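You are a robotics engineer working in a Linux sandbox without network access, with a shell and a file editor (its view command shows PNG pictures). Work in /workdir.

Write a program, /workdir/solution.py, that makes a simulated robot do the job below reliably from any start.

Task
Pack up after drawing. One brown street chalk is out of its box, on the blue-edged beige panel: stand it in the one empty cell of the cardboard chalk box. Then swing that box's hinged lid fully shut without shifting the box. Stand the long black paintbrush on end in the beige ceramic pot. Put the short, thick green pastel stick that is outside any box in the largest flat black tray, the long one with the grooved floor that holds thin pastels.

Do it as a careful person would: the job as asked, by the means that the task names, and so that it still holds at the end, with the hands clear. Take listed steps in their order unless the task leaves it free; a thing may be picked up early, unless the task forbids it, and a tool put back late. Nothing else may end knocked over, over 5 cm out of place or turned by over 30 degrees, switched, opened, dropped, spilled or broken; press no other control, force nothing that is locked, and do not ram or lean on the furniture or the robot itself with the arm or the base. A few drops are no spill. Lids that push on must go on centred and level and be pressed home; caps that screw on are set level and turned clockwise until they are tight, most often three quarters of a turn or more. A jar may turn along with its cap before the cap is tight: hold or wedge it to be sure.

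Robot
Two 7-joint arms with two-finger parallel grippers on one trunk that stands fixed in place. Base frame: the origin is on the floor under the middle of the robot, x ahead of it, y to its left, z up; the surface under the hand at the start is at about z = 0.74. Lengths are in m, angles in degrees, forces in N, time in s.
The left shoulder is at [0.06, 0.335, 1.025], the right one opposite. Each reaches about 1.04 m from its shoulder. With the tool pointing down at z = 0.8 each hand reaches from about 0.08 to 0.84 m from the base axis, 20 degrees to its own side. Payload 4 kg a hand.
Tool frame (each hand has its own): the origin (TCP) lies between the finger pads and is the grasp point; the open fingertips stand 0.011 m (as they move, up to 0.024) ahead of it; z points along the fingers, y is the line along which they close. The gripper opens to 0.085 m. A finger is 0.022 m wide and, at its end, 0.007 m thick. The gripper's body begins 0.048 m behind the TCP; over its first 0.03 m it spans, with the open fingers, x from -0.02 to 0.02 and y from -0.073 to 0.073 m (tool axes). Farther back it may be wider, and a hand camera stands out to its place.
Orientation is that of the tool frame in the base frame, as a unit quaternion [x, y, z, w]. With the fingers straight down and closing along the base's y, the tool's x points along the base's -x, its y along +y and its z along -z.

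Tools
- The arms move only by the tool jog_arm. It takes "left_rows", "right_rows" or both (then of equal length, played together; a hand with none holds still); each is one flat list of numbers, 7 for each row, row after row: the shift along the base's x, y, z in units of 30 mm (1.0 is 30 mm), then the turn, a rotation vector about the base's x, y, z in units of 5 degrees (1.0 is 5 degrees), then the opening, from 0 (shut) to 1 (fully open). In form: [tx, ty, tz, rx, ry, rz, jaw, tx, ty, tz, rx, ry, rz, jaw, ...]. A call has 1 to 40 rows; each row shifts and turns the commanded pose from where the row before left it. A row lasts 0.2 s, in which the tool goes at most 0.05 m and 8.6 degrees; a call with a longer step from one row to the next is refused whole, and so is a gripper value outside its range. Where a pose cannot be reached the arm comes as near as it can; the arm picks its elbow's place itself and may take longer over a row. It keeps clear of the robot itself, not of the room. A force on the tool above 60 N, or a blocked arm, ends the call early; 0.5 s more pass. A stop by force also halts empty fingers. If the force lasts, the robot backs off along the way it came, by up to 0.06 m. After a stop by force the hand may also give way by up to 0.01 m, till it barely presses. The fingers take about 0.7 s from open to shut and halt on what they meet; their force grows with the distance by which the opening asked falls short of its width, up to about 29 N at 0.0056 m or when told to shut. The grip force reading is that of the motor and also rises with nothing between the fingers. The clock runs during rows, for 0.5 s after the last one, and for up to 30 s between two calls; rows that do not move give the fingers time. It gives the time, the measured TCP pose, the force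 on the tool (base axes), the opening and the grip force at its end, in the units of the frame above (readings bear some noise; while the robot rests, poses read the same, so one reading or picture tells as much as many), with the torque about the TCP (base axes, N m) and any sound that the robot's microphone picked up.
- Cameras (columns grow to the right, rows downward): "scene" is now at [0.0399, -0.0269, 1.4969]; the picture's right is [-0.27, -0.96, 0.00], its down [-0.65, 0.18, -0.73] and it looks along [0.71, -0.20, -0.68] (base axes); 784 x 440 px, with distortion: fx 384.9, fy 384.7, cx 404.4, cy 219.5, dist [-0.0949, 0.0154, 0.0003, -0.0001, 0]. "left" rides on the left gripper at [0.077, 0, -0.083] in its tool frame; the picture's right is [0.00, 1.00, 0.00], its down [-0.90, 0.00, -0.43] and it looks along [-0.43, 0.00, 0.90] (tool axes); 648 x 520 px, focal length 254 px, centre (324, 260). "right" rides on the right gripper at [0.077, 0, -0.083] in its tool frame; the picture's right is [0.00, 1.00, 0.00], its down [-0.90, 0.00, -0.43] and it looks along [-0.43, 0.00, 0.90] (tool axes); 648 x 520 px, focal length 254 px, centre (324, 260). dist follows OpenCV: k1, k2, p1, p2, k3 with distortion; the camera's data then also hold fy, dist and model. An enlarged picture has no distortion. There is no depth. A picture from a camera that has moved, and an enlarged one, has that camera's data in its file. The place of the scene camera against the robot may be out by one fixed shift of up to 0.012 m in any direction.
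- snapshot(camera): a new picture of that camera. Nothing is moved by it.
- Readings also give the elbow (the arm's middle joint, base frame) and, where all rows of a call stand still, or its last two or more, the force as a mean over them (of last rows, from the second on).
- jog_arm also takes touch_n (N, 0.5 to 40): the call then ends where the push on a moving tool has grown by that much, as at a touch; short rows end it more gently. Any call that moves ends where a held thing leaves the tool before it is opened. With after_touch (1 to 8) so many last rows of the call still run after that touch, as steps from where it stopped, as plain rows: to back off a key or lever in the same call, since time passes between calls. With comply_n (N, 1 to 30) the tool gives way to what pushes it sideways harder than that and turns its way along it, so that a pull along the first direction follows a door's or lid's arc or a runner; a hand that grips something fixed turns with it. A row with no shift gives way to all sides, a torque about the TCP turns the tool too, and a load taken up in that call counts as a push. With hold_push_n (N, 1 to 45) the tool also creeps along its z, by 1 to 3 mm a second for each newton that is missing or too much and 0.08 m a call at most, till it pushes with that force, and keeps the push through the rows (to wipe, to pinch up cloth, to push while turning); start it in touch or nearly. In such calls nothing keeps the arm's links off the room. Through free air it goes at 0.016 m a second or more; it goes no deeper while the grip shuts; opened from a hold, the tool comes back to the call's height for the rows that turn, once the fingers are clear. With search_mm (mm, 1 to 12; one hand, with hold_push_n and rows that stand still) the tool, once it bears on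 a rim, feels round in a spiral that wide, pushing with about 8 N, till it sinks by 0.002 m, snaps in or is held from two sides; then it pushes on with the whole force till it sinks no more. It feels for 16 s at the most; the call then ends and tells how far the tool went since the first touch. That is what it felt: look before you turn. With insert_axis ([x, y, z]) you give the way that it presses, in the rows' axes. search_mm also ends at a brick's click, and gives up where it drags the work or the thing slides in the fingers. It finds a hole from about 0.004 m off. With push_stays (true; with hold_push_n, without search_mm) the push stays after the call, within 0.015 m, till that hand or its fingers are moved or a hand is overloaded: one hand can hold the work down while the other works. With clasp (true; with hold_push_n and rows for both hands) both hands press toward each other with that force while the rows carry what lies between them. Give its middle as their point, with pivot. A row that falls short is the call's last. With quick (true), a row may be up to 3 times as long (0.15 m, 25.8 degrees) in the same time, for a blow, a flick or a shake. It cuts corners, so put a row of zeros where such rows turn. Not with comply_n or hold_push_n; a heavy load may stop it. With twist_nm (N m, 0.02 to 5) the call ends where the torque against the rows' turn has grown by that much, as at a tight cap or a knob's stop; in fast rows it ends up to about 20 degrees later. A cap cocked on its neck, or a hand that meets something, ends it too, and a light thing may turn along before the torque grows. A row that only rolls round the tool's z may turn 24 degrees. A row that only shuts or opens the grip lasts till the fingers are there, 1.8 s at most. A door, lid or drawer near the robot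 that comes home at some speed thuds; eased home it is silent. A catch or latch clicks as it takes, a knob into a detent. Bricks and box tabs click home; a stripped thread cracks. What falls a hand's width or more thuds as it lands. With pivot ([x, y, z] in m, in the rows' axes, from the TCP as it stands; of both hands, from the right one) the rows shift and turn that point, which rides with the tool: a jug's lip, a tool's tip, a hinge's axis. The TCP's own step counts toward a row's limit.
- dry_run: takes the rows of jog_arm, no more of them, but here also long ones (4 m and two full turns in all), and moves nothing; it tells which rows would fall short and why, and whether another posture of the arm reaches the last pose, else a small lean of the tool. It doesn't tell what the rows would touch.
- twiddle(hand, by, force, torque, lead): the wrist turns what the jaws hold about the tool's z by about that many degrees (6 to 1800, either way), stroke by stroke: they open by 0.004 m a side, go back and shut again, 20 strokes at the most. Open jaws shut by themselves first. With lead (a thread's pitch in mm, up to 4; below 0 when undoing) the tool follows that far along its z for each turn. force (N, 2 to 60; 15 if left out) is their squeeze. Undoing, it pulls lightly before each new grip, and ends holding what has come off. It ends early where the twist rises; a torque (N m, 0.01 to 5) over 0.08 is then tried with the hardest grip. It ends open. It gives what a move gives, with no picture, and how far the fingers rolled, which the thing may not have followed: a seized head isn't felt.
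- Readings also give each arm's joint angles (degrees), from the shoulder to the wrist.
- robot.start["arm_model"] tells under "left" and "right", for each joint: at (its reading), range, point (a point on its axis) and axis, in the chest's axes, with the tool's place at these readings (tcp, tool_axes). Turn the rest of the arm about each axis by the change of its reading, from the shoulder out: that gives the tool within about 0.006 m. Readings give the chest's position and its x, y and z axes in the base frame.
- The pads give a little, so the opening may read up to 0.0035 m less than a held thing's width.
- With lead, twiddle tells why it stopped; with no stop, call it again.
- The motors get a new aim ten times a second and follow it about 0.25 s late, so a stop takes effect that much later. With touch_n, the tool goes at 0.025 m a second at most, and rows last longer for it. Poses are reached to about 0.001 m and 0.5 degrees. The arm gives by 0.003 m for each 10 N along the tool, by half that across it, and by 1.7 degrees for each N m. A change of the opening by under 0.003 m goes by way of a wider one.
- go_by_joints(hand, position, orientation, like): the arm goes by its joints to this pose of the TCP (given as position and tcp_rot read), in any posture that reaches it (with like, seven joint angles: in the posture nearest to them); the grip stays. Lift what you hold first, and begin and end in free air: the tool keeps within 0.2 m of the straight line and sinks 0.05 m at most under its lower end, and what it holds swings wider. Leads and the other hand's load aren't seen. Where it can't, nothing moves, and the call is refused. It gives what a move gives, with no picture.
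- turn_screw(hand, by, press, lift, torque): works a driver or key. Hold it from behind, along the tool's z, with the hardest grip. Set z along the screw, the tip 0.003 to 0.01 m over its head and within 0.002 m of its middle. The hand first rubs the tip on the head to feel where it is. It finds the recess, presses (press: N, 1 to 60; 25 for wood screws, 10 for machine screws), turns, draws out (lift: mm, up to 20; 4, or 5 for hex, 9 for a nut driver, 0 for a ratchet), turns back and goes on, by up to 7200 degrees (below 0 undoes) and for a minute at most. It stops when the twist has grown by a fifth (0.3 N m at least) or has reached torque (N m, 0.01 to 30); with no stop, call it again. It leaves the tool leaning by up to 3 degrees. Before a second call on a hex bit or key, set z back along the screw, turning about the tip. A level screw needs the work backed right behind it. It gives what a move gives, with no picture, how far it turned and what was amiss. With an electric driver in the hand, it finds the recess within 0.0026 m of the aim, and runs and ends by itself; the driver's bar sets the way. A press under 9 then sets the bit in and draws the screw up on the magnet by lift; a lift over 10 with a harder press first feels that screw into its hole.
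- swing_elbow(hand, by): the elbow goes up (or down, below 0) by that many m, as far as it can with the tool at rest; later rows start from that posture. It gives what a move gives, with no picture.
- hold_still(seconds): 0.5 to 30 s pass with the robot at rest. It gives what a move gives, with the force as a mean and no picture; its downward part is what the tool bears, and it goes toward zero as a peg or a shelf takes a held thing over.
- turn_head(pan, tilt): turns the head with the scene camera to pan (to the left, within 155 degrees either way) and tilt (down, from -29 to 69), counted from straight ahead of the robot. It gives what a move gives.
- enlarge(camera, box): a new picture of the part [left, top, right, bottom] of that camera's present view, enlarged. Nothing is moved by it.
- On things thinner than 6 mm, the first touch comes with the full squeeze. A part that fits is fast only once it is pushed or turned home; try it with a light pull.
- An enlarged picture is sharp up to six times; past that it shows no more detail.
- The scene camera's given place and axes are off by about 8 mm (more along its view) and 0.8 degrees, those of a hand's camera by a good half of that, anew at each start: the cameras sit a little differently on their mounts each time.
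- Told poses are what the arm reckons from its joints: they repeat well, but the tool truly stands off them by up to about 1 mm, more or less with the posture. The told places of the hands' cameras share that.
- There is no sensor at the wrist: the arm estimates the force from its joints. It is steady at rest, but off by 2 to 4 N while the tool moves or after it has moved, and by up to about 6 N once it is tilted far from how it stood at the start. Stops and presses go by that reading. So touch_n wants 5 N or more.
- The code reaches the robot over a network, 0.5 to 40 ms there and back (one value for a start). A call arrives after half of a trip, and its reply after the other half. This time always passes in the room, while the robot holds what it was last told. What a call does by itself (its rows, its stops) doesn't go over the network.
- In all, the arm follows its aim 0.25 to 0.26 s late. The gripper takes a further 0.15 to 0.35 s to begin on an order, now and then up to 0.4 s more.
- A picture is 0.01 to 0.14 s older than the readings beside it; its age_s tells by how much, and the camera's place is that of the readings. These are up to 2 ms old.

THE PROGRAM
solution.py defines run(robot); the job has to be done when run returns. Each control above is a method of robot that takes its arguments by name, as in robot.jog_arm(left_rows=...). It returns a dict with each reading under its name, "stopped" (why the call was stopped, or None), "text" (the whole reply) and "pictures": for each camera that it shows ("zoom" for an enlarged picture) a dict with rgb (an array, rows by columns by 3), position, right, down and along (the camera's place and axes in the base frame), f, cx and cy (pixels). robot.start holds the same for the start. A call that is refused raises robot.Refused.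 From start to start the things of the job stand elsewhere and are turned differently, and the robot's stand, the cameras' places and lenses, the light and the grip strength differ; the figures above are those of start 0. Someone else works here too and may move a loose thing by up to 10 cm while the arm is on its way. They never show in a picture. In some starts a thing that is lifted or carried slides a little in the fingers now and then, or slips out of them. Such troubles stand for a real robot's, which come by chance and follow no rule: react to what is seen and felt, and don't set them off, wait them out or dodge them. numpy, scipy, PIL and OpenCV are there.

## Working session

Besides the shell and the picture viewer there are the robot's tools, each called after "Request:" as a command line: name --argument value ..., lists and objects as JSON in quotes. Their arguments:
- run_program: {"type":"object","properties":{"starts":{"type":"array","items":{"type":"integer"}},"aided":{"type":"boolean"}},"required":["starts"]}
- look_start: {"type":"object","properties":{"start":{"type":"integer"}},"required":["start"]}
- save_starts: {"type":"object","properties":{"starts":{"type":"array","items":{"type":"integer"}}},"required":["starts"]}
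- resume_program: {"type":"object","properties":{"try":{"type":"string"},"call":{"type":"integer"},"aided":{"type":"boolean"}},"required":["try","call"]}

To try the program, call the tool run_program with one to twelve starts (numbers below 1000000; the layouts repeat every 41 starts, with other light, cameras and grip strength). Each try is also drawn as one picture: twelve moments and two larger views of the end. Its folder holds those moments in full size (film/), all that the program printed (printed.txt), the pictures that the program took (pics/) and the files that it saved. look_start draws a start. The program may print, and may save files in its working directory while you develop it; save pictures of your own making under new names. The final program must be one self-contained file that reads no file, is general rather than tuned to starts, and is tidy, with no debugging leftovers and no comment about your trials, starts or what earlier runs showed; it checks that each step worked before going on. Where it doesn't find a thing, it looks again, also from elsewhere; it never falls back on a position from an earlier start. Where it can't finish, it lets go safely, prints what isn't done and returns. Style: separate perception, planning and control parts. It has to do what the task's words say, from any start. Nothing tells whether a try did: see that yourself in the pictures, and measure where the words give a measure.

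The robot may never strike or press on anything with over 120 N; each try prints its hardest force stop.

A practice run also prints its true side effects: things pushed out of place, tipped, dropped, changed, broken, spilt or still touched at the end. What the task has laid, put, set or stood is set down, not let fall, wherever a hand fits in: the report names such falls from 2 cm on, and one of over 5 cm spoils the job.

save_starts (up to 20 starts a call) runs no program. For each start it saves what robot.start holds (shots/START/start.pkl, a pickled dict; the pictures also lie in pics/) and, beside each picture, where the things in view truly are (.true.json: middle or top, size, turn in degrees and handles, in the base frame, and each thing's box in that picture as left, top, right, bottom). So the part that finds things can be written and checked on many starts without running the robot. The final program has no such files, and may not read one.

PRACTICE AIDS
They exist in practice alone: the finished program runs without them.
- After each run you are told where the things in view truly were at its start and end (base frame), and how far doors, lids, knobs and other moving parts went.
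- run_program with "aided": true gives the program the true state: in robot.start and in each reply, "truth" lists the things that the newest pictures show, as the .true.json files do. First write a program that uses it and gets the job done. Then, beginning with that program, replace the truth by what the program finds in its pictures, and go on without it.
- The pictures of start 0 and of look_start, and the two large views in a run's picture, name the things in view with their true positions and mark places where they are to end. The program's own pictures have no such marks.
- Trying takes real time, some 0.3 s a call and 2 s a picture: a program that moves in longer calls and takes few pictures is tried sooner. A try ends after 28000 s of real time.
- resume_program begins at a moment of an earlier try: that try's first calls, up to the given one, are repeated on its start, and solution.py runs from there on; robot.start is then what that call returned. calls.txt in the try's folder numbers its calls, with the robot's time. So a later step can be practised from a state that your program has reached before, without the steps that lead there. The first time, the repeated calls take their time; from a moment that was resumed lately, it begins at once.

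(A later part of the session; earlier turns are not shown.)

```bash
cd /workdir; sed -n 1080,1500p solution.py
```

```text
                joints = step[0]
                circle.append(step)
        found = [(wrapped(joints * signs + offsets), points) for joints, points in circle for signs, offsets in TWINS]
        found = [(self.strain(joints, points), joints) for joints, points in found if self.margin(joints) > 6]
        easiest = [joints for _, joints in sorted(found, key=lambda item: item[0])[:12]]
        return [step[0] for step in (self.solve(joints, pose, 12) for joints in easiest) if step]


def between(start, end, step=0.03, step_angle=6.0, long_way=False):
    """Poses from start (left out) to end: a straight line, an even swing of the fingers, an even roll."""
    tip = swing(start.R[:, 2], end.R[:, 2])
    rest = (turn(tip) @ start.R).T @ end.R
    roll = np.degrees(np.arctan2(rest[1, 0], rest[0, 0]))
    if long_way:
        roll -= 360 * np.sign(roll)
    count = max(np.linalg.norm(end.p - start.p) / step, np.hypot(np.linalg.norm(tip), roll) / step_angle, 1)
    parts = np.linspace(0, 1, int(np.ceil(count)) + 1)[1:]
    return [Pose(start.p + (end.p - start.p) * s, turn(tip * s) @ start.R @ turn(UP * roll * s)) for s in parts]


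# ======================================================================================
# Planning: keeping clear
# ======================================================================================


def block(xs, ys, zs, spacing=0.014):
    """Points over the faces of a block."""
    ticks = [np.linspace(a, b, int(abs(b - a) / spacing) + 2) for a, b in (xs, ys, zs)]
    points = np.stack(np.meshgrid(*ticks, indexing="ij"), -1)
    outer = np.ones(points.shape[:3], bool)
    outer[1:-1, 1:-1, 1:-1] = False
    return points[outer]


def finger_points(opening):
    half, lead = opening / 2, fingertip_lead(opening)
    pad = (-PAD_HALF_WIDTH, PAD_HALF_WIDTH)
    finger = np.vstack([block(pad, (half, half + PAD_THICKNESS), (lead - 0.006, lead)),
                        block(pad, (half, half + 0.013), (lead - 0.04, lead - 0.006))])
    return np.vstack([finger, finger * [1, -1, 1]])


def hand_points(opening):
    """Points over the hand, in the tool frame."""
    half, lead = opening / 2, fingertip_lead(opening)
    joint, knuckle = np.array([0, half + 0.025, lead - 0.042]), np.array([0, 0.061 + 0.15 * opening, -0.065])
    edge = np.vstack([np.linspace(joint, knuckle, 5), np.linspace(knuckle, knuckle - [0, 0, 0.025], 3)])
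    links = np.vstack([edge * [1, side, 1] + [x, 0, 0] for side in (1, -1) for x in (-0.018, 0, 0.018)])
    wrist = Rod(np.array([0, 0, -0.18]), UP, 0.17, 0.038).surface(10, 14)
    return np.vstack([finger_points(opening), links, wrist,
                      block((-0.02, 0.02), (-0.04, 0.04), (-0.095, -0.048), 0.02),
                      block((-0.055, -0.035), (-0.02, 0.02), (-0.12, -0.083)),
                      block((0.064, 0.097), (-0.014, 0.014), (-0.113, -0.082)),
                      block((0.04, 0.076), (-0.047, 0.047), (-0.165, -0.142), 0.02)])


class Relief:
    """The height of the things that stand on the desk, widened by several margins."""

    def __init__(self, box, columns):
        self.grid = Grid.over(-0.2, 1.4, -0.9, 0.9, 0.004)
        ground = self.grid.points(0.0)
        height = np.full(self.grid.shape, DESK_Z, np.float32)
        for centre, radius, top in columns:
            inside = np.linalg.norm(ground[..., :2] - centre[:2], axis=-1) < radius
            height[inside] = np.maximum(height[inside], top)
        if box is not None:
            local = box.pose.inverse().apply(ground)
            height[(abs(local[..., 0]) < BOX_WIDTH / 2) & (abs(local[..., 1]) < BOX_DEPTH / 2)] = HINGE_Z
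            along, radius = np.meshgrid(np.linspace(-0.5, 0.5, 80) * BOX_WIDTH, np.linspace(0, LID_LENGTH, 60))
            lid = box.lid_point(along, radius, box.lid_angle)
            np.maximum.at(height, self.grid.index(lid), lid[..., 2])
        self.tight, self.near, self.wide, self.far = (cv2.dilate(height, self.grid.disc(margin))
                                                      for margin in (0.004, 0.008, 0.02, 0.06))

    def clearance(self, points, heights):
        return (points[:, 2] - heights[self.grid.index(points)]).min()

    def crowding(self, points):
        """0 where points keep well clear of all that stands on the desk, up to 1 where they come close."""
        heights = self.wide[self.grid.index(points)]
        tall = heights > DESK_Z + 0.001
        return float(np.clip((heights + 0.015 - points[:, 2])[tall].max(initial=0) / 0.015, 0, 1))

    def arm_clears(self, joints_at):
        links = np.vstack([np.linspace(joints_at[2], joints_at[3], 4), np.linspace(joints_at[3], joints_at[5], 9)])
        return self.clearance(links, self.far) > 0.065 and joints_at[3][2] > DESK_Z + 0.22


class Router:
    """Finds paths that one arm can follow without touching anything.

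    Plans are made without slack where that can be done. They are carried out with it, as the arm never quite
    takes the planned posture.
    """

    def __init__(self, chain, relief, slack=False):
        self.chain, self.relief, self.slack = chain, relief, slack

    def fits(self, pose, body):
        heights = self.relief.tight if self.slack else self.relief.near
        return self.chain.reach(pose) <= MAX_REACH and self.relief.clearance(pose.apply(body), heights) > -0.001

    def sound(self, before, joints, points):
        """Whether a step keeps off the joints' limits, whips no joint round and leaves the arm clear."""
        margin, whip, elbow = (1, 22, ELBOW_ROOM + 0.04) if self.slack else (5, 14, ELBOW_ROOM)
        return (self.chain.margin(joints) > margin and abs(joints - before)[::2].max() < whip
                and abs(points[3, 1]) < elbow and self.relief.arm_clears(points))

    def trace(self, joints, poses, body):
        """The joint angles at the end of a path and the worst strain on the way; None if it can't be done."""
        strain = 0.0
        for pose in poses:
            step = self.chain.solve(joints, pose) if self.fits(pose, body) else None
            if step is None or not self.sound(joints, *step):
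                return None
            joints = step[0]
            strain = max(strain, self.chain.strain(*step))
        return joints, strain

    def route(self, joints, start, waypoints, body):
        """A path through waypoints, rolling whichever way the wrist allows: (poses, joints, strain) or None."""
        if not waypoints:
            return [], joints, 0.0
        for long_way in (False, True)[:1 + (start.gap_to(waypoints[0])[1] > 60)]:
            poses = [self.chain.drawn_in(pose, max(EASY_REACH, self.chain.reach(start), self.chain.reach(waypoints[0])))
                     for pose in between(start, waypoints[0], long_way=long_way)]
            leg = self.trace(joints, poses, body)
            rest = leg and self.route(leg[0], waypoints[0], waypoints[1:], body)
            if rest:
                return poses + rest[0], rest[1], max(leg[1], rest[2])
        return None

    def above(self, pose, height):
        reach = min(self.chain.reach(pose), MAX_REACH) - height / 5
        return self.chain.drawn_in(pose.raised(height), max(EASY_REACH, reach))

    def lifted(self, pose, body):
        """Just above a pose, and as far aside as it takes to free a load from a tall thing beside it; else None."""
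        shifts = [way * level(heading) for way in np.arange(0.005, 0.05, 0.005) for heading in range(0, 360, 20)]
        poses = (self.above(pose.moved(shift), 0.035) for shift in (0.0, *shifts))
        return next((above for above in poses if self.fits(above, body)), None)

    def entry(self, pose):
        return self.chain.drawn_in(pose.raised(max(ENTRY_Z - pose.p[2], 0)))

    def ways_in(self, pose, body):
        """Ways to come down on a pose from its entry, as (joints at the pose, joints at the entry, strain)."""
        stops = [self.above(pose, height) for height in (0.04, 0.12) if pose.p[2] + height < ENTRY_Z]
        for joints in self.chain.postures(pose)[:8:2] if self.fits(pose, body) else ():
            up = self.route(joints, pose, [*stops, self.entry(pose)], body)
            down = up and self.route(up[1], self.entry(pose), [*stops[::-1], pose], body)
            if down:
                yield down[1], up[1], down[2]

    def carry(self, joints, start, end, body, shun=()):
        """The lowest clear path from one pose to another, going round the (centre, radius) spots to shun."""
        ways = [[]] + [[centre + side * (radius + 0.04) * unit(np.cross(end.p - start.p, UP))]
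                       for centre, radius in shun for side in (1, -1)]
        ways.sort(key=lambda way: (crosses([start.p, *way, end.p], shun), path_length([start.p, *way, end.p])))
        for way, z in itertools.product(ways, np.arange(max(start.p[2], end.p[2]), ENTRY_Z + 0.05, 0.035)):
            first, last = self.above(start, z - start.p[2]), self.above(end, z - end.p[2])
            middle = [self.chain.drawn_in(Pose(np.r_[point[:2], z], last.R)) for point in way]
            found = self.route(joints, start, [first, *middle, last, end], body)
            if found and all(self.relief.crowding(pose.apply(body)) < 0.7 for pose in found[0]
                             if min(np.linalg.norm((pose.p - anchor.p)[:2]) for anchor in (start, end)) > 0.04):
                return found
        return None


def path_length(points):
    return np.linalg.norm(np.diff(np.array(points)[:, :2], axis=0), axis=1).sum()


def crosses(points, spots):
    line = np.vstack([np.linspace(a[:2], b[:2], 30) for a, b in zip(points, points[1:])])
    return any(np.linalg.norm(line - centre[:2], axis=1).min() < radius for centre, radius in spots)


# ======================================================================================
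# Planning: grasps and set-downs
# ======================================================================================

TIP_GAP = 0.0018        # the fingertips stay this far above what a rod lies on
THIN_RADIUS = 0.01      # a thinner rod needs all the depth of grip that it can get
THIN_TIP_GAP = 0.0001


@dataclass
class Grasp:
    """A way to take a lying rod. The tool's heading is the rod's heading plus `skew`."""
    skew: float
    dip: float
    camera_up: bool
    station: float = 0.0    # where along the rod the middle of the pads bears
    cost: float = 0.0
    spare: float = 0.026    # how much wider than the rod the fingers open

    @property
    def by_ends(self):
        return abs(wrapped(self.skew, 180)) > 55

    def width(self, rod):
        return rod.length if self.by_ends else 2 * rod.radius

    def opening(self, rod):
        slant = abs(np.sin(np.radians(self.skew))) * rod.length
        return min(FULL_OPENING, max(self.width(rod), slant) + self.spare)

    def pose(self, rod):
        """The tool pose with the fingertips just above the support and the pads centred on the station."""
        sin, cos = np.sin(np.radians(self.dip)), np.cos(np.radians(self.dip))
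        lead = fingertip_lead(self.width(rod))
        corner_ahead, corner_below = lead * cos - PAD_HALF_WIDTH * sin, lead * sin + PAD_HALF_WIDTH * cos
        depth = rod.radius - (TIP_GAP if rod.radius > THIN_RADIUS else THIN_TIP_GAP)
        ahead = min(depth * sin / max(cos, 1e-6), 2 * PAD_HALF_WIDTH * sin)
        chord_middle = corner_ahead + (ahead - depth * cos / sin) / 2
        heading = heading_of(rod.axis) + self.skew
        tcp = rod.at(self.station) - chord_middle * level(heading) + (corner_below - depth) * UP
        return Pose(tcp, aim(heading, self.dip, self.camera_up))

    def held(self, rod, tool=None):
        """The rod in the tool's frame, once the fingers have centred it and squared it to their pads."""
        held = rod.carried((tool or self.pose(rod)).inverse())
        axis = unit(held.axis * ([0, 1, 0] if self.by_ends else [1, 0, 1]))
        return replace(held, centre=held.centre * [1, 0, 1], axis=axis)


CHALK_DIP = 35.0        # the hand leans this much from the chalk's line, at the desk and in the box
CHALK_STATION = 0.027   # the pads hold the chalk this far from its middle


def either_way(*angles):
    return [0, *(sign * angle for angle in angles for sign in (-1, 1))]


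def also_narrow(grasps):
    """The grasps, and at a cost the same with the fingers barely open, for tight places."""
    return [*grasps, *(replace(grasp, spare=0.013, cost=grasp.cost + 0.8) for grasp in grasps)]


def fetching_grasps(rod):
    """Ways to take a rod to lay it down elsewhere; a skewed grasp drags it, so it costs more."""
    if rod.length < FULL_OPENING:
        ways = ([(side, extra, 0.0) for side in (0, 180) for extra in either_way(15, 30)]
                + [(side, extra, 0.0) for side in (90, 270) for extra in either_way(4, 8, 12, 16, 20, 26)])
    else:
        ways = [(side, 0, station) for side in (0, 180) for station in (-0.1, *np.arange(-0.09, 0.1, 0.015), 0.1)]
    return also_narrow([Grasp(side + extra, dip, camera_up, station,
                              abs(extra) / 5 + abs(station) / 0.04 + ((dip - 70) / 40) ** 2 + side % 180 / 180)
                        for side, extra, station in ways
                        for dip in (28, 40, 50, 60, 70, 80, 90) for camera_up in (True, False)])


def standing_grasps():
    """Ways to take the chalk by one end, so that the rest of it can go down into a cell."""
    return [Grasp(0, CHALK_DIP, True, -CHALK_STATION), Grasp(180, CHALK_DIP, True, CHALK_STATION)]


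def brush_grasps():
    """Ways to take the brush on its thick part, so that the camera is over the bristles and sees the other end."""
    return also_narrow([Grasp(180, dip, False, station, abs(dip - 70) / 12 + abs(station - 0.025) / 0.02)
                        for dip in (76, 70, 60) for station in (0.025, 0.035, 0.017, 0.05)])


def load_points(held):
    return held.surface(int(held.length / 0.012) + 2, 6)


def lay_down_poses(grasp, rod, targets):
    """Tool poses, each with a cost, that lay a grasped rod as one of the (rod, cost) targets."""
    pose, held = grasp.pose(rod), grasp.held(rod)
    heading = heading_of(pose.R @ held.axis)
    for (target, cost), flip in itertools.product(targets, (0, 180)):
        for roll in either_way(15, 30) if grasp.by_ends else (0,):
            R = turn(UP * (heading_of(target.axis) + flip - heading)) @ turn(level(heading) * roll) @ pose.R
            down = Pose(target.centre - R @ held.centre, R)
            if down.apply(hand_points(grasp.width(rod)))[:, 2].min() > target.foot_z:
                reversed_brush = flip and rod.length == BRUSH_LENGTH
                yield down, cost + abs(roll) / 100 * (1 + abs(wrapped(grasp.skew, 90)) / 3) + 3 * reversed_brush


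@dataclass
class Transfer:
    """A planned pick and carry."""
    grasp: Grasp
    entry: Pose
    entry_joints: np.ndarray
    goal: Pose


def plan_transfer(router, scene, rod, grasps, goals, plunge=0.0, patience=14):
    """The cheapest grasp and arm posture from which the rod can be carried to a goal, or None.

    goals(grasp, rod) yields (tool pose, cost). From the goal the hand has to be able to go down by `plunge`.
    """
    relief, chain = router.relief, router.chain
    options = []
    for grasp in grasps:
        pose, body = grasp.pose(rod), hand_points(grasp.opening(rod))
        if router.fits(pose, body) and pose.apply(body)[:, 2].min() > rod.foot_z:
            fingers = pose.apply(finger_points(grasp.opening(rod)))
            low = fingers[fingers[:, 2] < rod.foot_z + 0.016]
            options.append((grasp.cost + 2 * relief.crowding(pose.apply(body)) + 6 * scene.clutter_under(low, rod)
                            + max(chain.reach(pose) - EASY_REACH, 0) / 0.03, grasp))
    best = None
    for cost, grasp in sorted(options, key=lambda item: item[0]):
        if patience == 0 or (best and best[0] < cost + 1):
            break
        pose, hand = grasp.pose(rod), hand_points(grasp.width(rod))
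        loaded = np.vstack([hand, load_points(grasp.held(rod))])
        ends = sorted(((extra + relief.crowding(goal.apply(loaded)) + max(chain.reach(goal) - EASY_REACH, 0) / 0.02
                        + pose.gap_to(goal)[1] / 200, goal)
                       for goal, extra in goals(grasp, rod) if router.fits(goal, loaded)), key=lambda item: item[0])
        lifted = router.lifted(pose, loaded) if ends else None
        if lifted is None:
            continue
        patience -= 1
        for joints, entry_joints, strain in router.ways_in(pose, hand_points(grasp.opening(rod))):
            lift = router.route(joints, pose, [lifted], hand)
            for extra, goal in ends[:3] if lift else ():
                carry = router.carry(lift[1], lifted, goal, loaded, scene.spots_to_shun())
                if carry and router.route(carry[1], goal, [goal.raised(-plunge)], hand[hand[:, 2] < -0.03]):
                    total = cost + extra + max(strain, carry[2]) / 2
                    if best is None or total < best[0]:
                        best = total, Transfer(grasp, router.entry(pose), entry_joints, goal)
                    break


def chalk_over_cell(box, held, gap, slant=0.0):
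    """The tool pose that holds the chalk upright over the empty cell, its foot `gap` above the box's rim."""
    R = aim(heading_of(box.back) + slant, 90 - CHALK_DIP, False)
    down = held.towards(UP)
    R = turn(swing(R @ down.axis, -UP)) @ R
    return Pose(box.cell_point(BOX_RIM_Z + gap) - R @ down.at(held.length / 2), R)


BRUSH_LEAN = 8.0        # a brush that leans on the rim as steeply as this doesn't slide
BRUSH_DROP = 0.11       # from where its foot waits over the pot down to the pot's floor


def brush_over_pot(pot, held, ahead):
    """Tool poses, each with a cost, that hold the leaning brush with its foot over the pot's middle."""
    for extra in either_way(15, 30):
        R = aim(ahead + extra, BRUSH_LEAN, True)
        R = turn(swing(R @ held.axis, R[:, 0])) @ R
        foot = np.r_[pot[:2], POT_FLOOR_Z + BRUSH_DROP]
        yield Pose(foot - R @ held.at(-held.length / 2), R), abs(extra) / 40


def brush_in_pot(hover, held):
    """From a pose over the pot, the tool pose that stands the brush on the floor and against the rim."""
    gap = POT_BORE - BRUSH_RADIUS - (POT_RIM_Z - POT_FLOOR_Z) * np.tan(np.radians(BRUSH_LEAN))
    return hover.moved(gap * unit(hover.R @ held.axis * [1, 1, 0]) - BRUSH_DROP * UP)


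def desk_rests(scene, router, rod, grasp):
    """Ways for a rod to lie on the bare desk so that this grasp is easy, each with a cost."""
    room, body = room_in(~scene.clutter, DESK_GRID), hand_points(FULL_OPENING)
    spots = DESK_GRID.points(DESK_Z + rod.radius)[::15, ::15][room[::15, ::15] > 0.035]
    stations, crowding, rests = np.linspace(-0.5, 0.5, 9) * rod.length, router.relief.crowding, []
    for spot in spots:
        for heading in np.arange(-60, 61, 15) + heading_of(spot - router.chain.shoulder) - grasp.skew:
            rest = replace(rod, centre=spot, axis=level(heading))
            pose, gap = grasp.pose(rest), room[DESK_GRID.index(rest.at(stations))].min()
            if gap > 0.018 and router.chain.reach(pose) < EASY_REACH - 0.02 and not crowding(pose.apply(body)):
                rests.append((rest, np.linalg.norm(spot - rod.centre) / 0.3 + max(0.05 - gap, 0) / 0.015))
    return sorted(rests, key=lambda item: item[1])[:150]


def tray_rests(spot):
    """Ways for the stick to lie in the tray, each with a cost; across the grooves it lies best."""
    return [(STICK.lying(spot.middle, spot.groove_heading + slant, TRAY_FLOOR_Z), 0.8 * (abs(slant) < 30))
            for slant in range(-75, 91, 15)]


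def lid_poses(box, angles, off=0.012, radius=0.10):
    """Tool poses that put the shut fingertips `off` outside the lid at each of these angles."""
    R = aim(heading_of(box.back) + 35, 65, False)
    return [Pose(box.lid_point(0.0, radius, angle, off) - fingertip_lead(0.0) * R[:, 2], R) for angle in angles]


# ======================================================================================
# Planning: where to look from
# ======================================================================================


def parking_pose(chain):
    """Beside the head's view of the desk."""
    side = np.sign(chain.shoulder[1])
    return Pose(np.array([0.27, 0.42 * side, 1.15]), aim(20 * side, 90, True))


def facing(chain, point, back, height, dips):
    """Poses from which the hand's camera looks down on a point that lies `back` ahead of the TCP."""
    ahead = heading_of(point - chain.shoulder)
    return [chain.drawn_in(Pose(point - back * level(ahead + extra) + height * UP, aim(ahead + extra, dip, True)))
            for extra in either_way(25) for dip in dips]


def box_viewing_poses(box):
    return [Pose(box.middle - 0.03 * box.back + 0.13 * UP, aim(heading_of(box.back) + extra, dip, False))
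            for extra in (0, 20, -20) for dip in (62, 75)]


def backdrops(scene, chain):
    """The widest bare parts of the desk in easy reach, the best first."""
    distance = np.linalg.norm((DESK_GRID.points(DESK_Z) - chain.shoulder)[..., :2], axis=-1)
    score = share_around(~scene.clutter, DESK_GRID, 0.06) * (distance > 0.4) * (distance < 0.8)
    return [DESK_GRID.point(column, row, DESK_Z) for row, column in peaks(score, DESK_GRID, 0.08, 0.2)][:4]


def lookouts(chain):
    """Points over the desk from which one hand's camera sees all that the hand can reach."""
    side = np.sign(chain.shoulder[1])
    return [np.array([x, 0.2 * side, ENTRY_Z]) for x in (0.55, 0.85)]


# ======================================================================================
# Control
```

```bash
cd /workdir; sed -n 1500,1940p solution.py
```

```text
# Control
# ======================================================================================

ROW_SHIFT, ROW_TURN, ROWS_PER_CALL = 0.03, 5.0, 40
GUARD_FORCE, TOUCH_FORCE = 8.0, 5.0


class Failed(Exception):
    """A step did not work; the message tells what was seen or felt."""


class Rig:
    """The link to the robot, with its newest readings."""

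    def __init__(self, robot):
        self.robot, self.readings = robot, robot.start
        chest = Pose.of(robot.start["chest position"], robot.start["chest axes"])
        self.arms = [Arm(self, side, Chain(robot.start["arm_model"][side], chest)) for side in ("left", "right")]

    def command(self, name, **arguments):
        """Runs one control and tells why it stopped early, if it did."""
        try:
            self.readings = getattr(self.robot, name)(**arguments)
        except self.robot.Refused as refusal:
            raise Failed(f"{name} was refused: {refusal}") from refusal
        return self.readings["stopped"]

    def wait(self, seconds):
        self.command("hold_still", seconds=seconds)


class Camera:
    """One of the robot's cameras, with what has been learnt of its errors and its colours."""

    def __init__(self, rig, name, arm=None):
        self.rig, self.name, self.arm = rig, name, arm
        self.told = View.of(rig.robot.start["pictures"][name])
        self.mount = arm.pose.inverse() @ self.told.camera if arm else None
        self.fix, self.desk = Pose(np.zeros(3), np.eye(3)), None

    def corrected(self, view):
        return replace(view, camera=view.camera @ self.fix, desk=self.desk)

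    def steady(self):
        """Lets a hand come to rest, so that its readings tell where its camera is."""
        if self.arm:
            self.rig.wait(0.5)
            self.told = replace(self.told, camera=self.arm.pose @ self.mount)

    def whole(self):
        self.steady()
        view = View.of(self.rig.robot.snapshot(camera=self.name)["pictures"][self.name])
        self.told = replace(view, camera=self.told.camera) if self.arm else view
        return self.corrected(self.told)

    def close_up(self, points):
        """An enlarged picture of the part of the view that holds the points."""
        self.steady()
        size = np.array(self.told.rgb.shape[1::-1], float)
        pixels = np.clip(self.corrected(self.told).project(points), 0, size)
        low, high = pixels.min(0), pixels.max(0)
        half = size / 2 * np.clip(((high - low) / size).max(), 1 / 6, 1)
        middle = np.clip((low + high) / 2, half, size - half)
        box = [int(round(edge)) for edge in (*(middle - half), *(middle + half))]
        view = View.of(self.rig.robot.enlarge(camera=self.name, box=box)["pictures"]["zoom"])
        return self.corrected(replace(view, camera=self.told.camera) if self.arm else view)

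    def close_up_around(self, point, reach):
        return self.close_up(point + reach * np.array([level(heading) for heading in range(0, 360, 45)]))

    def adopt(self, true_pose):
        """Learns the camera's error from its true pose at the newest picture."""
        self.fix = self.told.camera.inverse() @ true_pose


class Arm:
    def __init__(self, rig, side, chain):
        self.rig, self.side, self.chain = rig, side, chain
        self.jaw = min(self.width / FULL_OPENING, 1.0)

    def reading(self, name):
        return np.array(self.rig.readings[f"{self.side}_{name}"], float)

    @property
    def pose(self):
        return Pose(self.reading("position"), Rotation.from_quat(self.reading("tcp_rot")).as_matrix())

    @property
    def joints(self):
        return self.reading("joint angles")

    @property
    def width(self):
        return float(self.reading("width"))

    def jog(self, rows, **options):
        numbers = [float(number) for row in rows for number in (*row, self.jaw)]
        return self.rig.command("jog_arm", **{f"{self.side}_rows": numbers}, **options)

    def follow(self, poses, touch=None):
        """Goes through poses, one a row. With `touch` (N), tells whether a touch ended the move or held it back."""
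        options = {"touch_n": touch} if touch else {}
        poses = list(poses)
        while poses:
            rows, last = [], self.pose
            while poses and len(rows) < ROWS_PER_CALL:
                step = between(last, poses[0], 0.045, 8.0)
                rows.append([*(step[0].p - last.p) / ROW_SHIFT, *turn_vector(step[0].R @ last.R.T) / ROW_TURN])
                last = step[0] if len(step) > 1 else poses.pop(0)
            stopped = self.jog(rows, **options)
            distance, angle = self.pose.gap_to(last)
            if touch and ("as much as was asked" in stopped if stopped else distance > 0.006):
                return True
            if stopped or distance > 0.012 or angle > 4:
                raise Failed(stopped or f"the {self.side} hand fell short by {distance:.3f} m and {angle:.0f} degrees")
        return False

    def line(self, pose, step=0.03, touch=None):
        return self.follow(between(self.pose, pose, step), touch)

    def settle(self, pose, slack=0.0004, tries=4):
        """Edges the tool sideways until it stands within `slack` of the pose, as seen from above."""
        for _ in range(tries):
            miss = (pose.p - self.pose.p) * [1, 1, 0]
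            if np.linalg.norm(miss) <= slack:
                break
            self.jog([[*0.7 * miss / ROW_SHIFT, 0, 0, 0]])

    def set_opening(self, opening):
        self.jaw = float(np.clip(opening / FULL_OPENING, 0, 1))
        self.jog([[0] * 6] * 4)

    def take_posture(self, pose, joints):
        stopped = self.rig.command("go_by_joints", hand=self.side, position=pose.p.tolist(),
                                   orientation=Rotation.from_matrix(pose.R).as_quat().tolist(), like=joints.tolist())
        if stopped or self.pose.gap_to(pose)[0] > 0.01:
            raise Failed(stopped or f"the {self.side} hand did not arrive")


@dataclass
class Load:
    """A rod in a hand."""
    arm: Arm
    held: Rod       # in the tool's frame
    home: Pose      # where the tool was when it took the rod


class Mover:
    """Moves one arm at a time clear of the scene, and keeps track of what it holds."""

    def __init__(self, rig, scene):
        self.rig, self.scene = rig, scene
        self.load = None

    def router(self, arm, slack=False):
        return Router(arm.chain, Relief(self.scene.box, self.scene.columns()), slack)

    def body(self, arm):
        points = hand_points(arm.width)
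        return np.vstack([points, load_points(self.load.held)]) if self.load else points

    def rise(self, arm):
        start = arm.pose
        if start.p[2] < ENTRY_Z - 0.01:
            arm.follow([arm.chain.drawn_in(pose, max(EASY_REACH, arm.chain.reach(start) - (pose.p[2] - start.p[2]) / 5))
                        for pose in between(start, start.raised(ENTRY_Z - start.p[2]))])

    def park(self, arms):
        for arm in arms:
            pose = parking_pose(arm.chain)
            if arm.pose.gap_to(pose)[0] > 0.02:
                self.rise(arm)
                arm.take_posture(pose, arm.chain.postures(pose)[0])

    def enter(self, arm, entry, joints, opening=None):
        """Brings the arm into a posture high above the desk, with the other arm out of the way."""
        self.park(other for other in self.rig.arms if other is not arm)
        self.rise(arm)
        if opening is not None and abs(arm.width - opening) > 0.003:
            arm.set_opening(opening)
        arm.take_posture(entry, joints)

    def travel(self, arm, pose):
        found = self.router(arm, slack=True).route(arm.joints, arm.pose, [pose], self.body(arm))
        if found is None:
            raise Failed(f"there is no clear way for the {arm.side} hand")
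        arm.follow(found[0])

    def come_down(self, arm, poses, opening=None):
        """Comes from above to one of the poses; an early one is taken unless it strains the arm."""
        router, body = self.router(arm), self.body(arm) if opening is None else hand_points(opening)
        ways = [(strain + 0.1 * rank, pose, joints)
                for rank, pose in enumerate(poses) for _, joints, strain in router.ways_in(pose, body)]
        if not ways:
            raise Failed(f"the {arm.side} hand can't get where it is needed")
        _, pose, joints = min(ways, key=lambda way: way[0])
        self.enter(arm, router.entry(pose), joints, opening)
        self.travel(arm, pose)

    def carry(self, goal):
        arm, shun = self.load.arm, self.scene.spots_to_shun()
        for slack in (False, True):
            found = self.router(arm, slack).carry(arm.joints, arm.pose, goal, self.body(arm), shun)
            if found:
                arm.follow(found[0])
                return
        self.come_down(arm, [goal])

    def pick_up(self, arm, rod, grasp):
        arm.set_opening(0)
        if not -0.009 < arm.width - grasp.width(rod) < 0.006:
            raise Failed(f"the fingers shut to {arm.width:.4f} m, not to {grasp.width(rod):.4f} m")
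        self.load = Load(arm, grasp.held(rod, arm.pose), arm.pose)
        lifts = (self.router(arm, slack).lifted(arm.pose, self.body(arm)) for slack in (False, True))
        arm.line(next(filter(None, lifts), arm.pose.raised(0.035)), 0.012)

    def release(self):
        arm, self.load = self.load.arm, None
        arm.set_opening(arm.width + 0.012)

    def lower(self, goal, leeway):
        """Lowers the load from just above a goal until it rests; a touch more than `leeway` above the goal fails."""
        arm = self.load.arm
        for _ in range(2):
            if not arm.line(goal.raised(0.008), 0.005, TOUCH_FORCE):
                arm.line(goal.raised(-0.008), 0.0015, TOUCH_FORCE)
            if arm.pose.p[2] < goal.p[2] + leeway:
                return
            arm.line(arm.pose.raised(0.01), 0.005)
        raise Failed("the load met something on its way down")

    def set_down(self, goal):
        """Lays the load down and lifts the hand off it. Gives the rod as it should lie now."""
        arm = self.load.arm
        self.carry(self.router(arm).above(goal, 0.03))
        self.lower(goal, 0.015)
        rod = self.load.held.carried(goal)
        self.release()
        arm.line(self.router(arm).above(arm.pose, 0.04), 0.012)
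        return rod

    def free_hands(self):
        """Lays a load back where it was taken, or else on what is under it, and opens empty fingers."""
        if self.load and self.load.arm.width > 0.003:
            arm = self.load.arm
            try:
                arm.line(self.router(arm).above(arm.pose, 0.06), 0.012)
                self.set_down(self.load.home)
            except Failed:
                if self.load:
                    arm.line(arm.pose.raised(DESK_Z - arm.pose.p[2]), 0.005, TOUCH_FORCE)
                    self.release()
        self.load = None
        for arm in self.rig.arms:
            if arm.jaw == 0:
                arm.set_opening(arm.width + 0.012)


# ======================================================================================
# Looking: which pictures to take, and what to read from them
# ======================================================================================


def seek_box(camera):
    """The open box anywhere in a camera's view, or None."""
    rough = find_open_box(camera.whole(), DESK_GRID)
    fit = rough and measure_box(camera.close_up(rough.corners(0.03)), rough, [1e-4] * 3 + [0.3] * 3)
    return fit and fit[1]


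def seek_pot(camera):
    """The middle of the pot's rim anywhere in a camera's view, or None."""
    rough = find_pot(camera.whole(), DESK_GRID)
    return None if rough is None else pot_near(camera, rough)


def pot_near(camera, guess):
    return find_pot(camera.close_up_around(guess, 0.14), Grid.around(guess, 0.16, 0.001))


def seek_rod(camera, kind, box):
    """A rod of this kind that lies in the open anywhere in a camera's view, or None."""
    view = camera.whole()
    allowed = open_ground(view) & beside_box(view, box, DESK_GRID, DESK_Z + kind.radius)
    for guess in lying_candidates(view, kind, DESK_GRID, DESK_Z, allowed):
        floor = floor_under(view, guess.centre) if kind is CHALK else DESK_Z
        close = camera.close_up_around(guess.centre, kind.length / 2 + 0.04)
        rod = measure_lying(close, kind, kind.lying(guess.centre, heading_of(guess.axis), floor))
        if rod:
            return rod
    return None


def rod_near(view, kind, guess, box):
    """The rod where it was last seen or as far from there as it may have been moved, or None."""
    rod = measure_lying(view, kind, guess)
    if rod is None:
        grid = Grid.around(guess.centre, kind.length / 2 + 0.14, 0.002)
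        others = lying_candidates(view, kind, grid, guess.foot_z, beside_box(view, box, grid, guess.centre[2]))
        rod = next(filter(None, (measure_lying(view, kind, other) for other in others)), None)
    if kind is BRUSH:
        return rod or (guess if brush_end_shows(view, guess) else None)
    if rod and kind is CHALK:
        rod = measure_chalk(view, rod) or rod
    return rod and rod.towards(guess.axis)


def seek_tray_spot(camera, shoulders):
    """The roomiest empty part of the grooved tray that is in reach, or None."""
    def distance(point):
        return min(np.linalg.norm((point - shoulder)[:2]) for shoulder in shoulders)

    def spot_near(point):
        return find_tray_spot(camera.close_up_around(point, 0.14), point)

    spots = [spot_near(point) for point in tray_candidates(camera.whole()) if distance(point) < 0.95]
    spots = [spot for spot in spots if distance(spot.middle) < 0.9 and spot.room > 0.015]
    best = spots and spot_near(max(spots, key=lambda spot: spot.room).middle)
    return best if best and best.room > 0.02 else None


class Eyes:
    """The three cameras, and the looks that keep them in agreement with each other and with the hands."""

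    def __init__(self, rig, scene):
        self.rig, self.scene = rig, scene
        self.head = Camera(rig, "scene")
        self.hands = {arm: Camera(rig, arm.side, arm) for arm in rig.arms}

    def face_desk(self):
        way = DESK_GRID.points(DESK_Z).mean((0, 1)) - self.head.told.camera.p
        self.rig.command("turn_head", pan=float(heading_of(way)), tilt=float(angle_between(way, way * [1, 1, 0])))
        self.head.desk = desk_colour(self.head.whole(), DESK_GRID.points(DESK_Z)[::5, ::5].reshape(-1, 3))

    def survey(self):
        """Notes the bare parts of the desk and the tall things on it."""
        view = self.head.whole()
        self.scene.clutter = ~bare_desk(view)
        places = {"pot": find_pot(view, DESK_GRID), "bowl": find_bowl(view), "sharpener": find_sharpener(view)}
        for name, place in places.items():
            if place is not None:
                setattr(self.scene, name, place)

    def calibrate(self, arm):
        """Learns a hand camera's true place from the open fingertips over the bare desk; tells whether it could."""
        camera = self.hands[arm]
        view = camera.whole()
        fitted, share = fit_camera_to_fingers(view, arm.pose)
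        if share > 0.7:
            points = DESK_GRID.points(DESK_Z)[~self.scene.clutter][::7]
            camera.adopt(fitted.camera)
            camera.desk = desk_colour(fitted, points[np.linalg.norm((points - arm.pose.p)[:, :2], axis=1) < 0.25])
        return share > 0.7

    def box_from_both(self, arm, points, blockers):
        """Measures the box from a hand and makes the head agree with that. Gives both views and the box."""
        fit = measure_box(self.hands[arm].close_up(points), self.scene.box, [0.001] * 3 + [0.3] * 3, blockers)
        if fit is None:
            raise Failed(f"the {arm.side} hand's camera doesn't show the open box")
        near, box = fit
        fit = measure_box(self.head.close_up(points), box, SCENE_CAMERA_SPREAD, blockers)
        if fit is None:
            raise Failed("the head's camera doesn't show the open box")
        far = replace(fit[0], camera=box.pose @ fit[1].pose.inverse() @ fit[0].camera)
        self.head.adopt(far.camera)
        return near, far, box

    def inspect_box(self, arm):
        """Measures the box and finds its empty cell."""
        near, far, box = self.box_from_both(arm, self.scene.box.corners(0.025), finger_blockers(arm.pose, arm.width))
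        empty = empty_cells([near, far], box)
        if len(empty) != 1:
            raise Failed(f"the box shows {len(empty)} empty cells")
        self.scene.box = replace(box, empty_cell=empty[0])

    def chalk_at_box(self, arm, held):
        """Measures the box and, against it, the chalk in the hand. Gives the chalk in the tool's frame."""
        chalk = held.carried(arm.pose)
        points = np.vstack([self.scene.box.corners(0.008), chalk.surface()])
        near, far, self.scene.box = self.box_from_both(arm, points, [chalk, *finger_blockers(arm.pose, arm.width)])
        chalk, share = fit_chalk([near, far], chalk, [0.005] * 3 + [6] * 3, (0.008, 0.005, 0.003, 0.002, 0.0012, 0.001))
        if share < 0.45:
            raise Failed("the chalk isn't seen clearly in the hand")
        return chalk.carried(arm.pose.inverse())

    def box_from_head(self):
        box = self.scene.box
        lid = box.lid_point(np.array([-0.6, 0.6]) * BOX_WIDTH, LID_LENGTH + 0.01, box.lid_angle)
        return self.head.close_up(np.vstack([box.corners(0.02), lid]))

    def box_is_full(self):
        """Also notes how far the lid stands open."""
        fit = self.scene.box and measure_box(self.box_from_head(), self.scene.box, [1e-4] * 3 + [0.01] * 3)
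        if fit is None:
            return False
        view, box = fit
        self.scene.box = replace(box, lid_angle=measure_lid(view, box, np.arange(80.0, 120.0))[0])
        return not empty_cells([view], box)

    def lid_is_shut(self):
        view, box = self.box_from_head(), self.scene.box
        angle, clarity = measure_lid(view, box, np.arange(0.0, 30.0))
        shut = angle < 3 and clarity > 0.3 and len(empty_cells([view], box)) > len(Box.cells()) - 3
        if shut:
            self.scene.box = replace(box, lid_angle=0.0)
        return shut

    def measure_pot(self, arm):
        """Measures the pot from a hand and makes the head agree with that."""
        pot = pot_near(self.hands[arm], self.scene.pot)
        if pot is None:
            raise Failed(f"the {arm.side} hand's camera doesn't show the pot")
        self.scene.pot, from_head = pot, pot_near(self.head, pot)
        if from_head is not None:
            self.head.adopt(self.head.corrected(self.head.told).camera.moved(pot - from_head))

    def brush_at_pot(self, load):
        """Measures the brush in the hand and the pot under it; tells whether both are seen."""
        foot = load.arm.pose.apply(load.held.at(BRUSH_FOOT))
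        held = measure_held_brush(self.hands[load.arm].close_up_around(foot, 0.07), load.arm.pose, load.held)
        pot = pot_near(self.head, self.scene.pot)
        if held is None or pot is None:
            return False
        load.held, self.scene.pot = held, pot
        return True

    def brush_is_in_pot(self):
        if self.scene.pot is None:
            return False
        view = self.head.close_up_around(self.scene.pot, 0.08)
        pot = find_pot(view, Grid.around(self.scene.pot, 0.06, 0.001))
        return black_in_pot(view, self.scene.pot if pot is None else pot) > 0.03

    def stick_is_in_tray(self):
        spot = self.scene.tray_spot
        if spot is None:
            return False
        view, grid = self.head.close_up_around(spot.middle, 0.1), Grid.around(spot.middle, 0.08, 0.001)
        return any(measure_lying(view, STICK, guess) for guess in lying_candidates(view, STICK, grid, TRAY_FLOOR_Z))
```

```bash
cd /workdir; sed -n 1940,2210p solution.py
```

```text
# ======================================================================================
# The task
# ======================================================================================

ATTEMPTS = 5
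UNREADABLE = (ValueError, IndexError, cv2.error)    # what a picture that shows nothing of use may raise


class Job:
    def __init__(self, robot):
        self.rig, self.scene = Rig(robot), Scene()
        self.eyes, self.mover = Eyes(self.rig, self.scene), Mover(self.rig, self.scene)

    def nearest_arm(self, point):
        return min(self.rig.arms, key=lambda arm: np.linalg.norm(point - arm.chain.shoulder))

    # Finding and taking things

    def look_round(self):
        self.mover.park(self.rig.arms)
        if self.eyes.head.desk is None:
            self.eyes.face_desk()
        self.eyes.survey()

    def ready_camera(self, arm):
        """Calibrates a hand's camera before its first use."""
        if self.eyes.hands[arm].desk is not None:
            return
        for spot in backdrops(self.scene, arm.chain):
            self.mover.come_down(arm, facing(arm.chain, spot, 0.0, 0.12, (65, 80)), FULL_OPENING)
            if self.eyes.calibrate(arm):
                return
        raise Failed(f"the {arm.side} hand's camera doesn't show the fingertips clearly")

    def search(self, name, seek):
        """Seeks a thing with the head's camera, then with the hands' from several places."""
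        found = seek(self.eyes.head)
        for arm in self.rig.arms:
            for point in lookouts(arm.chain):
                if found is None:
                    self.ready_camera(arm)
                    self.mover.come_down(arm, facing(arm.chain, point, 0.0, 0.0, (65, 80)), FULL_OPENING)
                    found = seek(self.eyes.hands[arm])
        if found is None:
            raise Failed(f"the {name} isn't found")
        return found

    def find_rod(self, kind):
        return self.search(kind.name, lambda camera: seek_rod(camera, kind, self.scene.box))

    def fetch(self, arm, kind, rod, grasps, goals, plunge=0.0):
        """Takes a lying rod in a way that leads to one of the goals, and gives that goal.

        A rod that can't be taken so where it lies is first laid on the bare desk.
        """
        for _ in range(ATTEMPTS + 2):
            carrier, transfer = arm, plan_transfer(self.mover.router(arm), self.scene, rod, grasps, goals, plunge)
            direct = transfer is not None
            if not direct:
                carrier, transfer = self.plan_relay(arm, kind, rod, min(grasps, key=lambda grasp: grasp.cost))
            rod, arrived = self.home_in(carrier, kind, rod, transfer)
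            if arrived:
                self.mover.pick_up(carrier, rod, transfer.grasp)
                if direct:
                    return transfer.goal
                rod = self.mover.set_down(transfer.goal)
                rod = self.look_at_rod(carrier, kind, kind.lying(rod.centre, heading_of(rod.axis), DESK_Z))
        raise Failed(f"the {kind.name} doesn't stay where it can be taken")

    def plan_relay(self, arm, kind, rod, last_grasp):
        rests = desk_rests(self.scene, self.mover.router(arm), rod, last_grasp)
        carriers = sorted(self.rig.arms, key=lambda other: other is not arm)
        for slack, carrier in itertools.product((False, True), carriers):
            transfer = plan_transfer(self.mover.router(carrier, slack), self.scene, rod, fetching_grasps(rod),
                                     lambda grasp, rod: lay_down_poses(grasp, rod, rests))
            if transfer:
                return carrier, transfer
        raise Failed(f"neither hand can take the {kind.name} where it lies")

    def look_at_rod(self, arm, kind, guess):
        rod = rod_near(self.eyes.hands[arm].whole(), kind, guess, self.scene.box)
        if rod is None:
            raise Failed(f"the {kind.name} is no longer where it was seen")
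        return rod

    def home_in(self, arm, kind, rod, transfer):
        """Brings the open fingers round a rod, looking on the way.

        Gives the rod as last seen and whether the fingers are round it; they aren't if it lies too far from the plan.
        """
        grasp, planned = transfer.grasp, transfer.grasp.pose(rod)
        router, body = self.mover.router(arm, slack=True), hand_points(grasp.opening(rod))
        self.ready_camera(arm)
        self.mover.enter(arm, transfer.entry, transfer.entry_joints, grasp.opening(rod))
        for height in (0.12, 0.035, 0.035, 0.035):
            aimed = grasp.pose(rod)
            self.mover.travel(arm, router.above(aimed, height))
            rod = self.look_at_rod(arm, kind, rod)
            pose = grasp.pose(rod)
            if not (pose.is_near(planned, 0.02, 15) and router.fits(pose, body)):
                break
            if height < 0.1 and pose.is_near(aimed, 0.005, 5):
                if self.straddle(arm, kind, rod, pose):
                    return rod, True
                arm.line(router.above(pose, height), 0.012)
        return rod, False

    def straddle(self, arm, kind, rod, pose):
        """Lowers the open fingers round a rod; tells whether they got down and it is still there."""
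        if arm.line(pose, 0.005, GUARD_FORCE):
            if arm.pose.p[2] > pose.p[2] + 0.004:
                return False
            arm.line(arm.pose.raised(0.0012))
        seen = measure_lying(self.eyes.hands[arm].whole(), kind, rod)
        return seen is None or np.linalg.norm(seen.centre - rod.centre) < 0.01

    # The chalk

    def stand_chalk(self):
        scene = self.scene
        scene.box = self.search("open chalk box", seek_box)
        arm = self.nearest_arm(scene.box.middle)
        chalk = self.find_rod(CHALK)
        self.ready_camera(arm)
        self.mover.come_down(arm, box_viewing_poses(scene.box), FULL_OPENING)
        self.eyes.inspect_box(arm)
        self.fetch(arm, CHALK, chalk, standing_grasps(),
                   lambda grasp, rod: [(chalk_over_cell(scene.box, grasp.held(rod), 0.04), 0.0)], plunge=0.09)
        load = self.mover.load
        self.mover.carry(chalk_over_cell(scene.box, load.held, 0.04))
        for _ in range(ATTEMPTS):
            self.hover_over_cell(load)
            if self.insert_chalk(arm, scene.box, load.held.towards(UP)):
                self.mover.release()
                arm.line(arm.pose.raised(0.09), 0.012)
                return
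            arm.line(arm.pose.raised(0.04), 0.012)
        raise Failed("the chalk doesn't go into its cell")

    def hover_over_cell(self, load):
        """Brings the chalk's foot just over the empty cell, measuring until the aim holds."""
        arm = load.arm
        for _ in range(ATTEMPTS):
            load.held = self.eyes.chalk_at_box(arm, load.held)
            hover = chalk_over_cell(self.scene.box, load.held, 0.01)
            if arm.pose.is_near(hover, 0.004, 2):
                return
            arm.line(hover, 0.012, GUARD_FORCE)
        raise Failed("the chalk doesn't keep still over its cell")

    def insert_chalk(self, arm, box, held):
        """Lowers the chalk into the cell until the fingers meet its neighbours; tells whether it went in."""
        def foot():
            return (box.pose.inverse() @ arm.pose).apply(held.at(held.length / 2)) - [*box.cell_xy(*box.empty_cell), 0]

        def shift_to(x, y):
            arm.settle(arm.pose.moved(box.pose.R @ ([x, y, 0] - foot() * [1, 1, 0])))

        def sinks_to(z, step):
            return not arm.line(arm.pose.raised(z - foot()[2]), step, TOUCH_FORCE)

        inward = -np.sign(box.cell_xy(*box.empty_cell)[1])
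        arm.line(chalk_over_cell(box, held, 0.004), 0.004)
        shift_to(0, 0.0008 * inward)
        if not sinks_to(DIVIDER_Z + 0.004, 0.0012):
            return False
        for x, y in ((0, -0.0003), (0, -0.0013), (0.0012, -0.0003), (-0.0012, -0.0003), (0, 0.0008)):
            shift_to(x, y * inward)
            if sinks_to(DIVIDER_Z - 0.009, 0.0008):
                sinks_to(BOX_FLOOR_Z + 0.01, 0.002)
                return True
            arm.line(arm.pose.raised(0.005), 0.002)
        return False

    # The lid

    def shut_lid(self):
        """Hooks the shut fingers behind the lid, follows its arc and eases it home."""
        box = self.scene.box
        arm = self.nearest_arm(box.middle)
        self.mover.come_down(arm, lid_poses(box, [box.lid_angle], 0.04, 0.17), 0.0)
        if arm.line(lid_poses(box, [box.lid_angle], 0.04)[0], 0.012, GUARD_FORCE):
            raise Failed("the hand met something behind the lid")
        if arm.follow(lid_poses(box, np.arange(box.lid_angle, 6, -3.0)), GUARD_FORCE):
            raise Failed("the lid is held up on its way")
        arm.line(lid_poses(box, [0], -0.002)[0], 0.0008, TOUCH_FORCE)

    # The brush

    def stand_brush(self):
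        scene = self.scene
        scene.brush_top, scene.pot = None, self.search("pot", seek_pot)
        arm = self.nearest_arm(scene.pot)
        brush = self.find_rod(BRUSH)
        self.ready_camera(arm)
        self.mover.come_down(arm, facing(arm.chain, scene.pot, 0.1, 0.125, (50, 40)), FULL_OPENING)
        self.eyes.measure_pot(arm)
        ahead = heading_of(scene.pot - arm.chain.shoulder)
        hover = self.fetch(arm, BRUSH, brush, brush_grasps(),
                           lambda grasp, rod: brush_over_pot(scene.pot, grasp.held(rod), ahead), BRUSH_DROP)
        load = self.mover.load
        goal = brush_in_pot(self.hover_over_pot(load, hover), load.held)
        self.mover.lower(goal, 0.02)
        self.mover.release()
        scene.brush_top = load.held.carried(goal).at(0.05)
        arm.line(arm.pose.moved(-0.08 * arm.pose.R[:, 2]), 0.015)

    def hover_over_pot(self, load, hover):
        """Brings the brush's foot over the pot, measuring both until the aim holds. Gives that aim."""
        arm, scene = load.arm, self.scene
        self.mover.carry(hover)
        for _ in range(ATTEMPTS):
            if not self.eyes.brush_at_pot(load):
                arm.line(hover.moved(0.11 * unit((arm.chain.shoulder - hover.p) * [1, 1, 0])), 0.015)
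                if not self.eyes.brush_at_pot(load):
                    raise Failed("the pot and the brush's foot aren't both seen")
            last, router = hover, self.mover.router(arm)
            aims = [(pose, cost) for pose, cost in brush_over_pot(scene.pot, load.held, heading_of(hover.R[:, 2]))
                    if router.fits(pose, self.mover.body(arm))]
            if not aims:
                raise Failed("the pot is out of reach as the brush is held")
            hover = min(aims, key=lambda item: item[1])[0]
            arm.line(hover, 0.015)
            if hover.is_near(last, 0.006, 3):
                return hover
        raise Failed("the brush doesn't keep still over the pot")

    # The pastel stick

    def put_stick(self):
        scene = self.scene
        shoulders = [arm.chain.shoulder for arm in self.rig.arms]
        stick = self.find_rod(STICK)
        scene.tray_spot = self.search("tray's empty part", lambda camera: seek_tray_spot(camera, shoulders))
        arm, rests = self.nearest_arm(scene.tray_spot.middle), tray_rests(scene.tray_spot)
        self.mover.set_down(self.fetch(arm, STICK, stick, fetching_grasps(stick),
                                       lambda grasp, rod: lay_down_poses(grasp, rod, rests)))

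    # Running the steps

    def attempt(self, name, action):
        """Runs an action and gives its result; if it fails, tells why and gives None."""
        try:
            return action()
        except (Failed, *UNREADABLE) as trouble:
            print(f"{name}: {trouble}")
            return None

    def achieve(self, name, step, check):
        """Tries a step until the cameras show it done; tells whether they did."""
        for _ in range(ATTEMPTS):
            for action in (step, self.mover.free_hands, self.look_round):
                self.attempt(name, action)
            if self.attempt(name, check):
                return True
        print(f"Not done: {name}")
        return False

    def run(self):
        self.attempt("look round", self.look_round)
        if self.achieve("stand the chalk in its box", self.stand_chalk, self.eyes.box_is_full):
            self.achieve("shut the lid", self.shut_lid, self.eyes.lid_is_shut)
        else:
            print("Not done: shut the lid")
        self.achieve("stand the brush in the pot", self.stand_brush, self.eyes.brush_is_in_pot)
        self.achieve("put the green stick in the tray", self.put_stick, self.eyes.stick_is_in_tray)


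def run(robot):
    Job(robot).run()
```

```bash
cd /workdir/runs; for d in 029_start*; do echo "== $d"; cat $d/printed.txt | head -10; done; cat ../dev/s.sh
```

```text
== 029_start0
robot time 368.4 calls 180 pictures 59
== 029_start24
robot time 311.5 calls 166 pictures 55
== 029_start28
robot time 376.4 calls 188 pictures 60
== 029_start42
robot time 352.3 calls 179 pictures 58
== 029_start49
stand the brush in the pot: the brush is no longer where it was seen
robot time 426.9 calls 209 pictures 71
== 029_start53
robot time 349.4 calls 178 pictures 59
== 029_start56
robot time 354.0 calls 180 pictures 60
== 029_start62
robot time 323.7 calls 170 pictures 60
#!/bin/bash
# summary of runs
for d in "$@"; do echo "== $d"; grep -E "${P:-TRUE (bristle|pencil pot|soft half)|FAILED|measure_held|STOP.*(left the|leaves|slip)|plan_transfer -> G}" $d/log.txt | grep -v "^\[0 " | sed 's/  */ /g; s/ j\[.*//' | cut -c1-150; done
```

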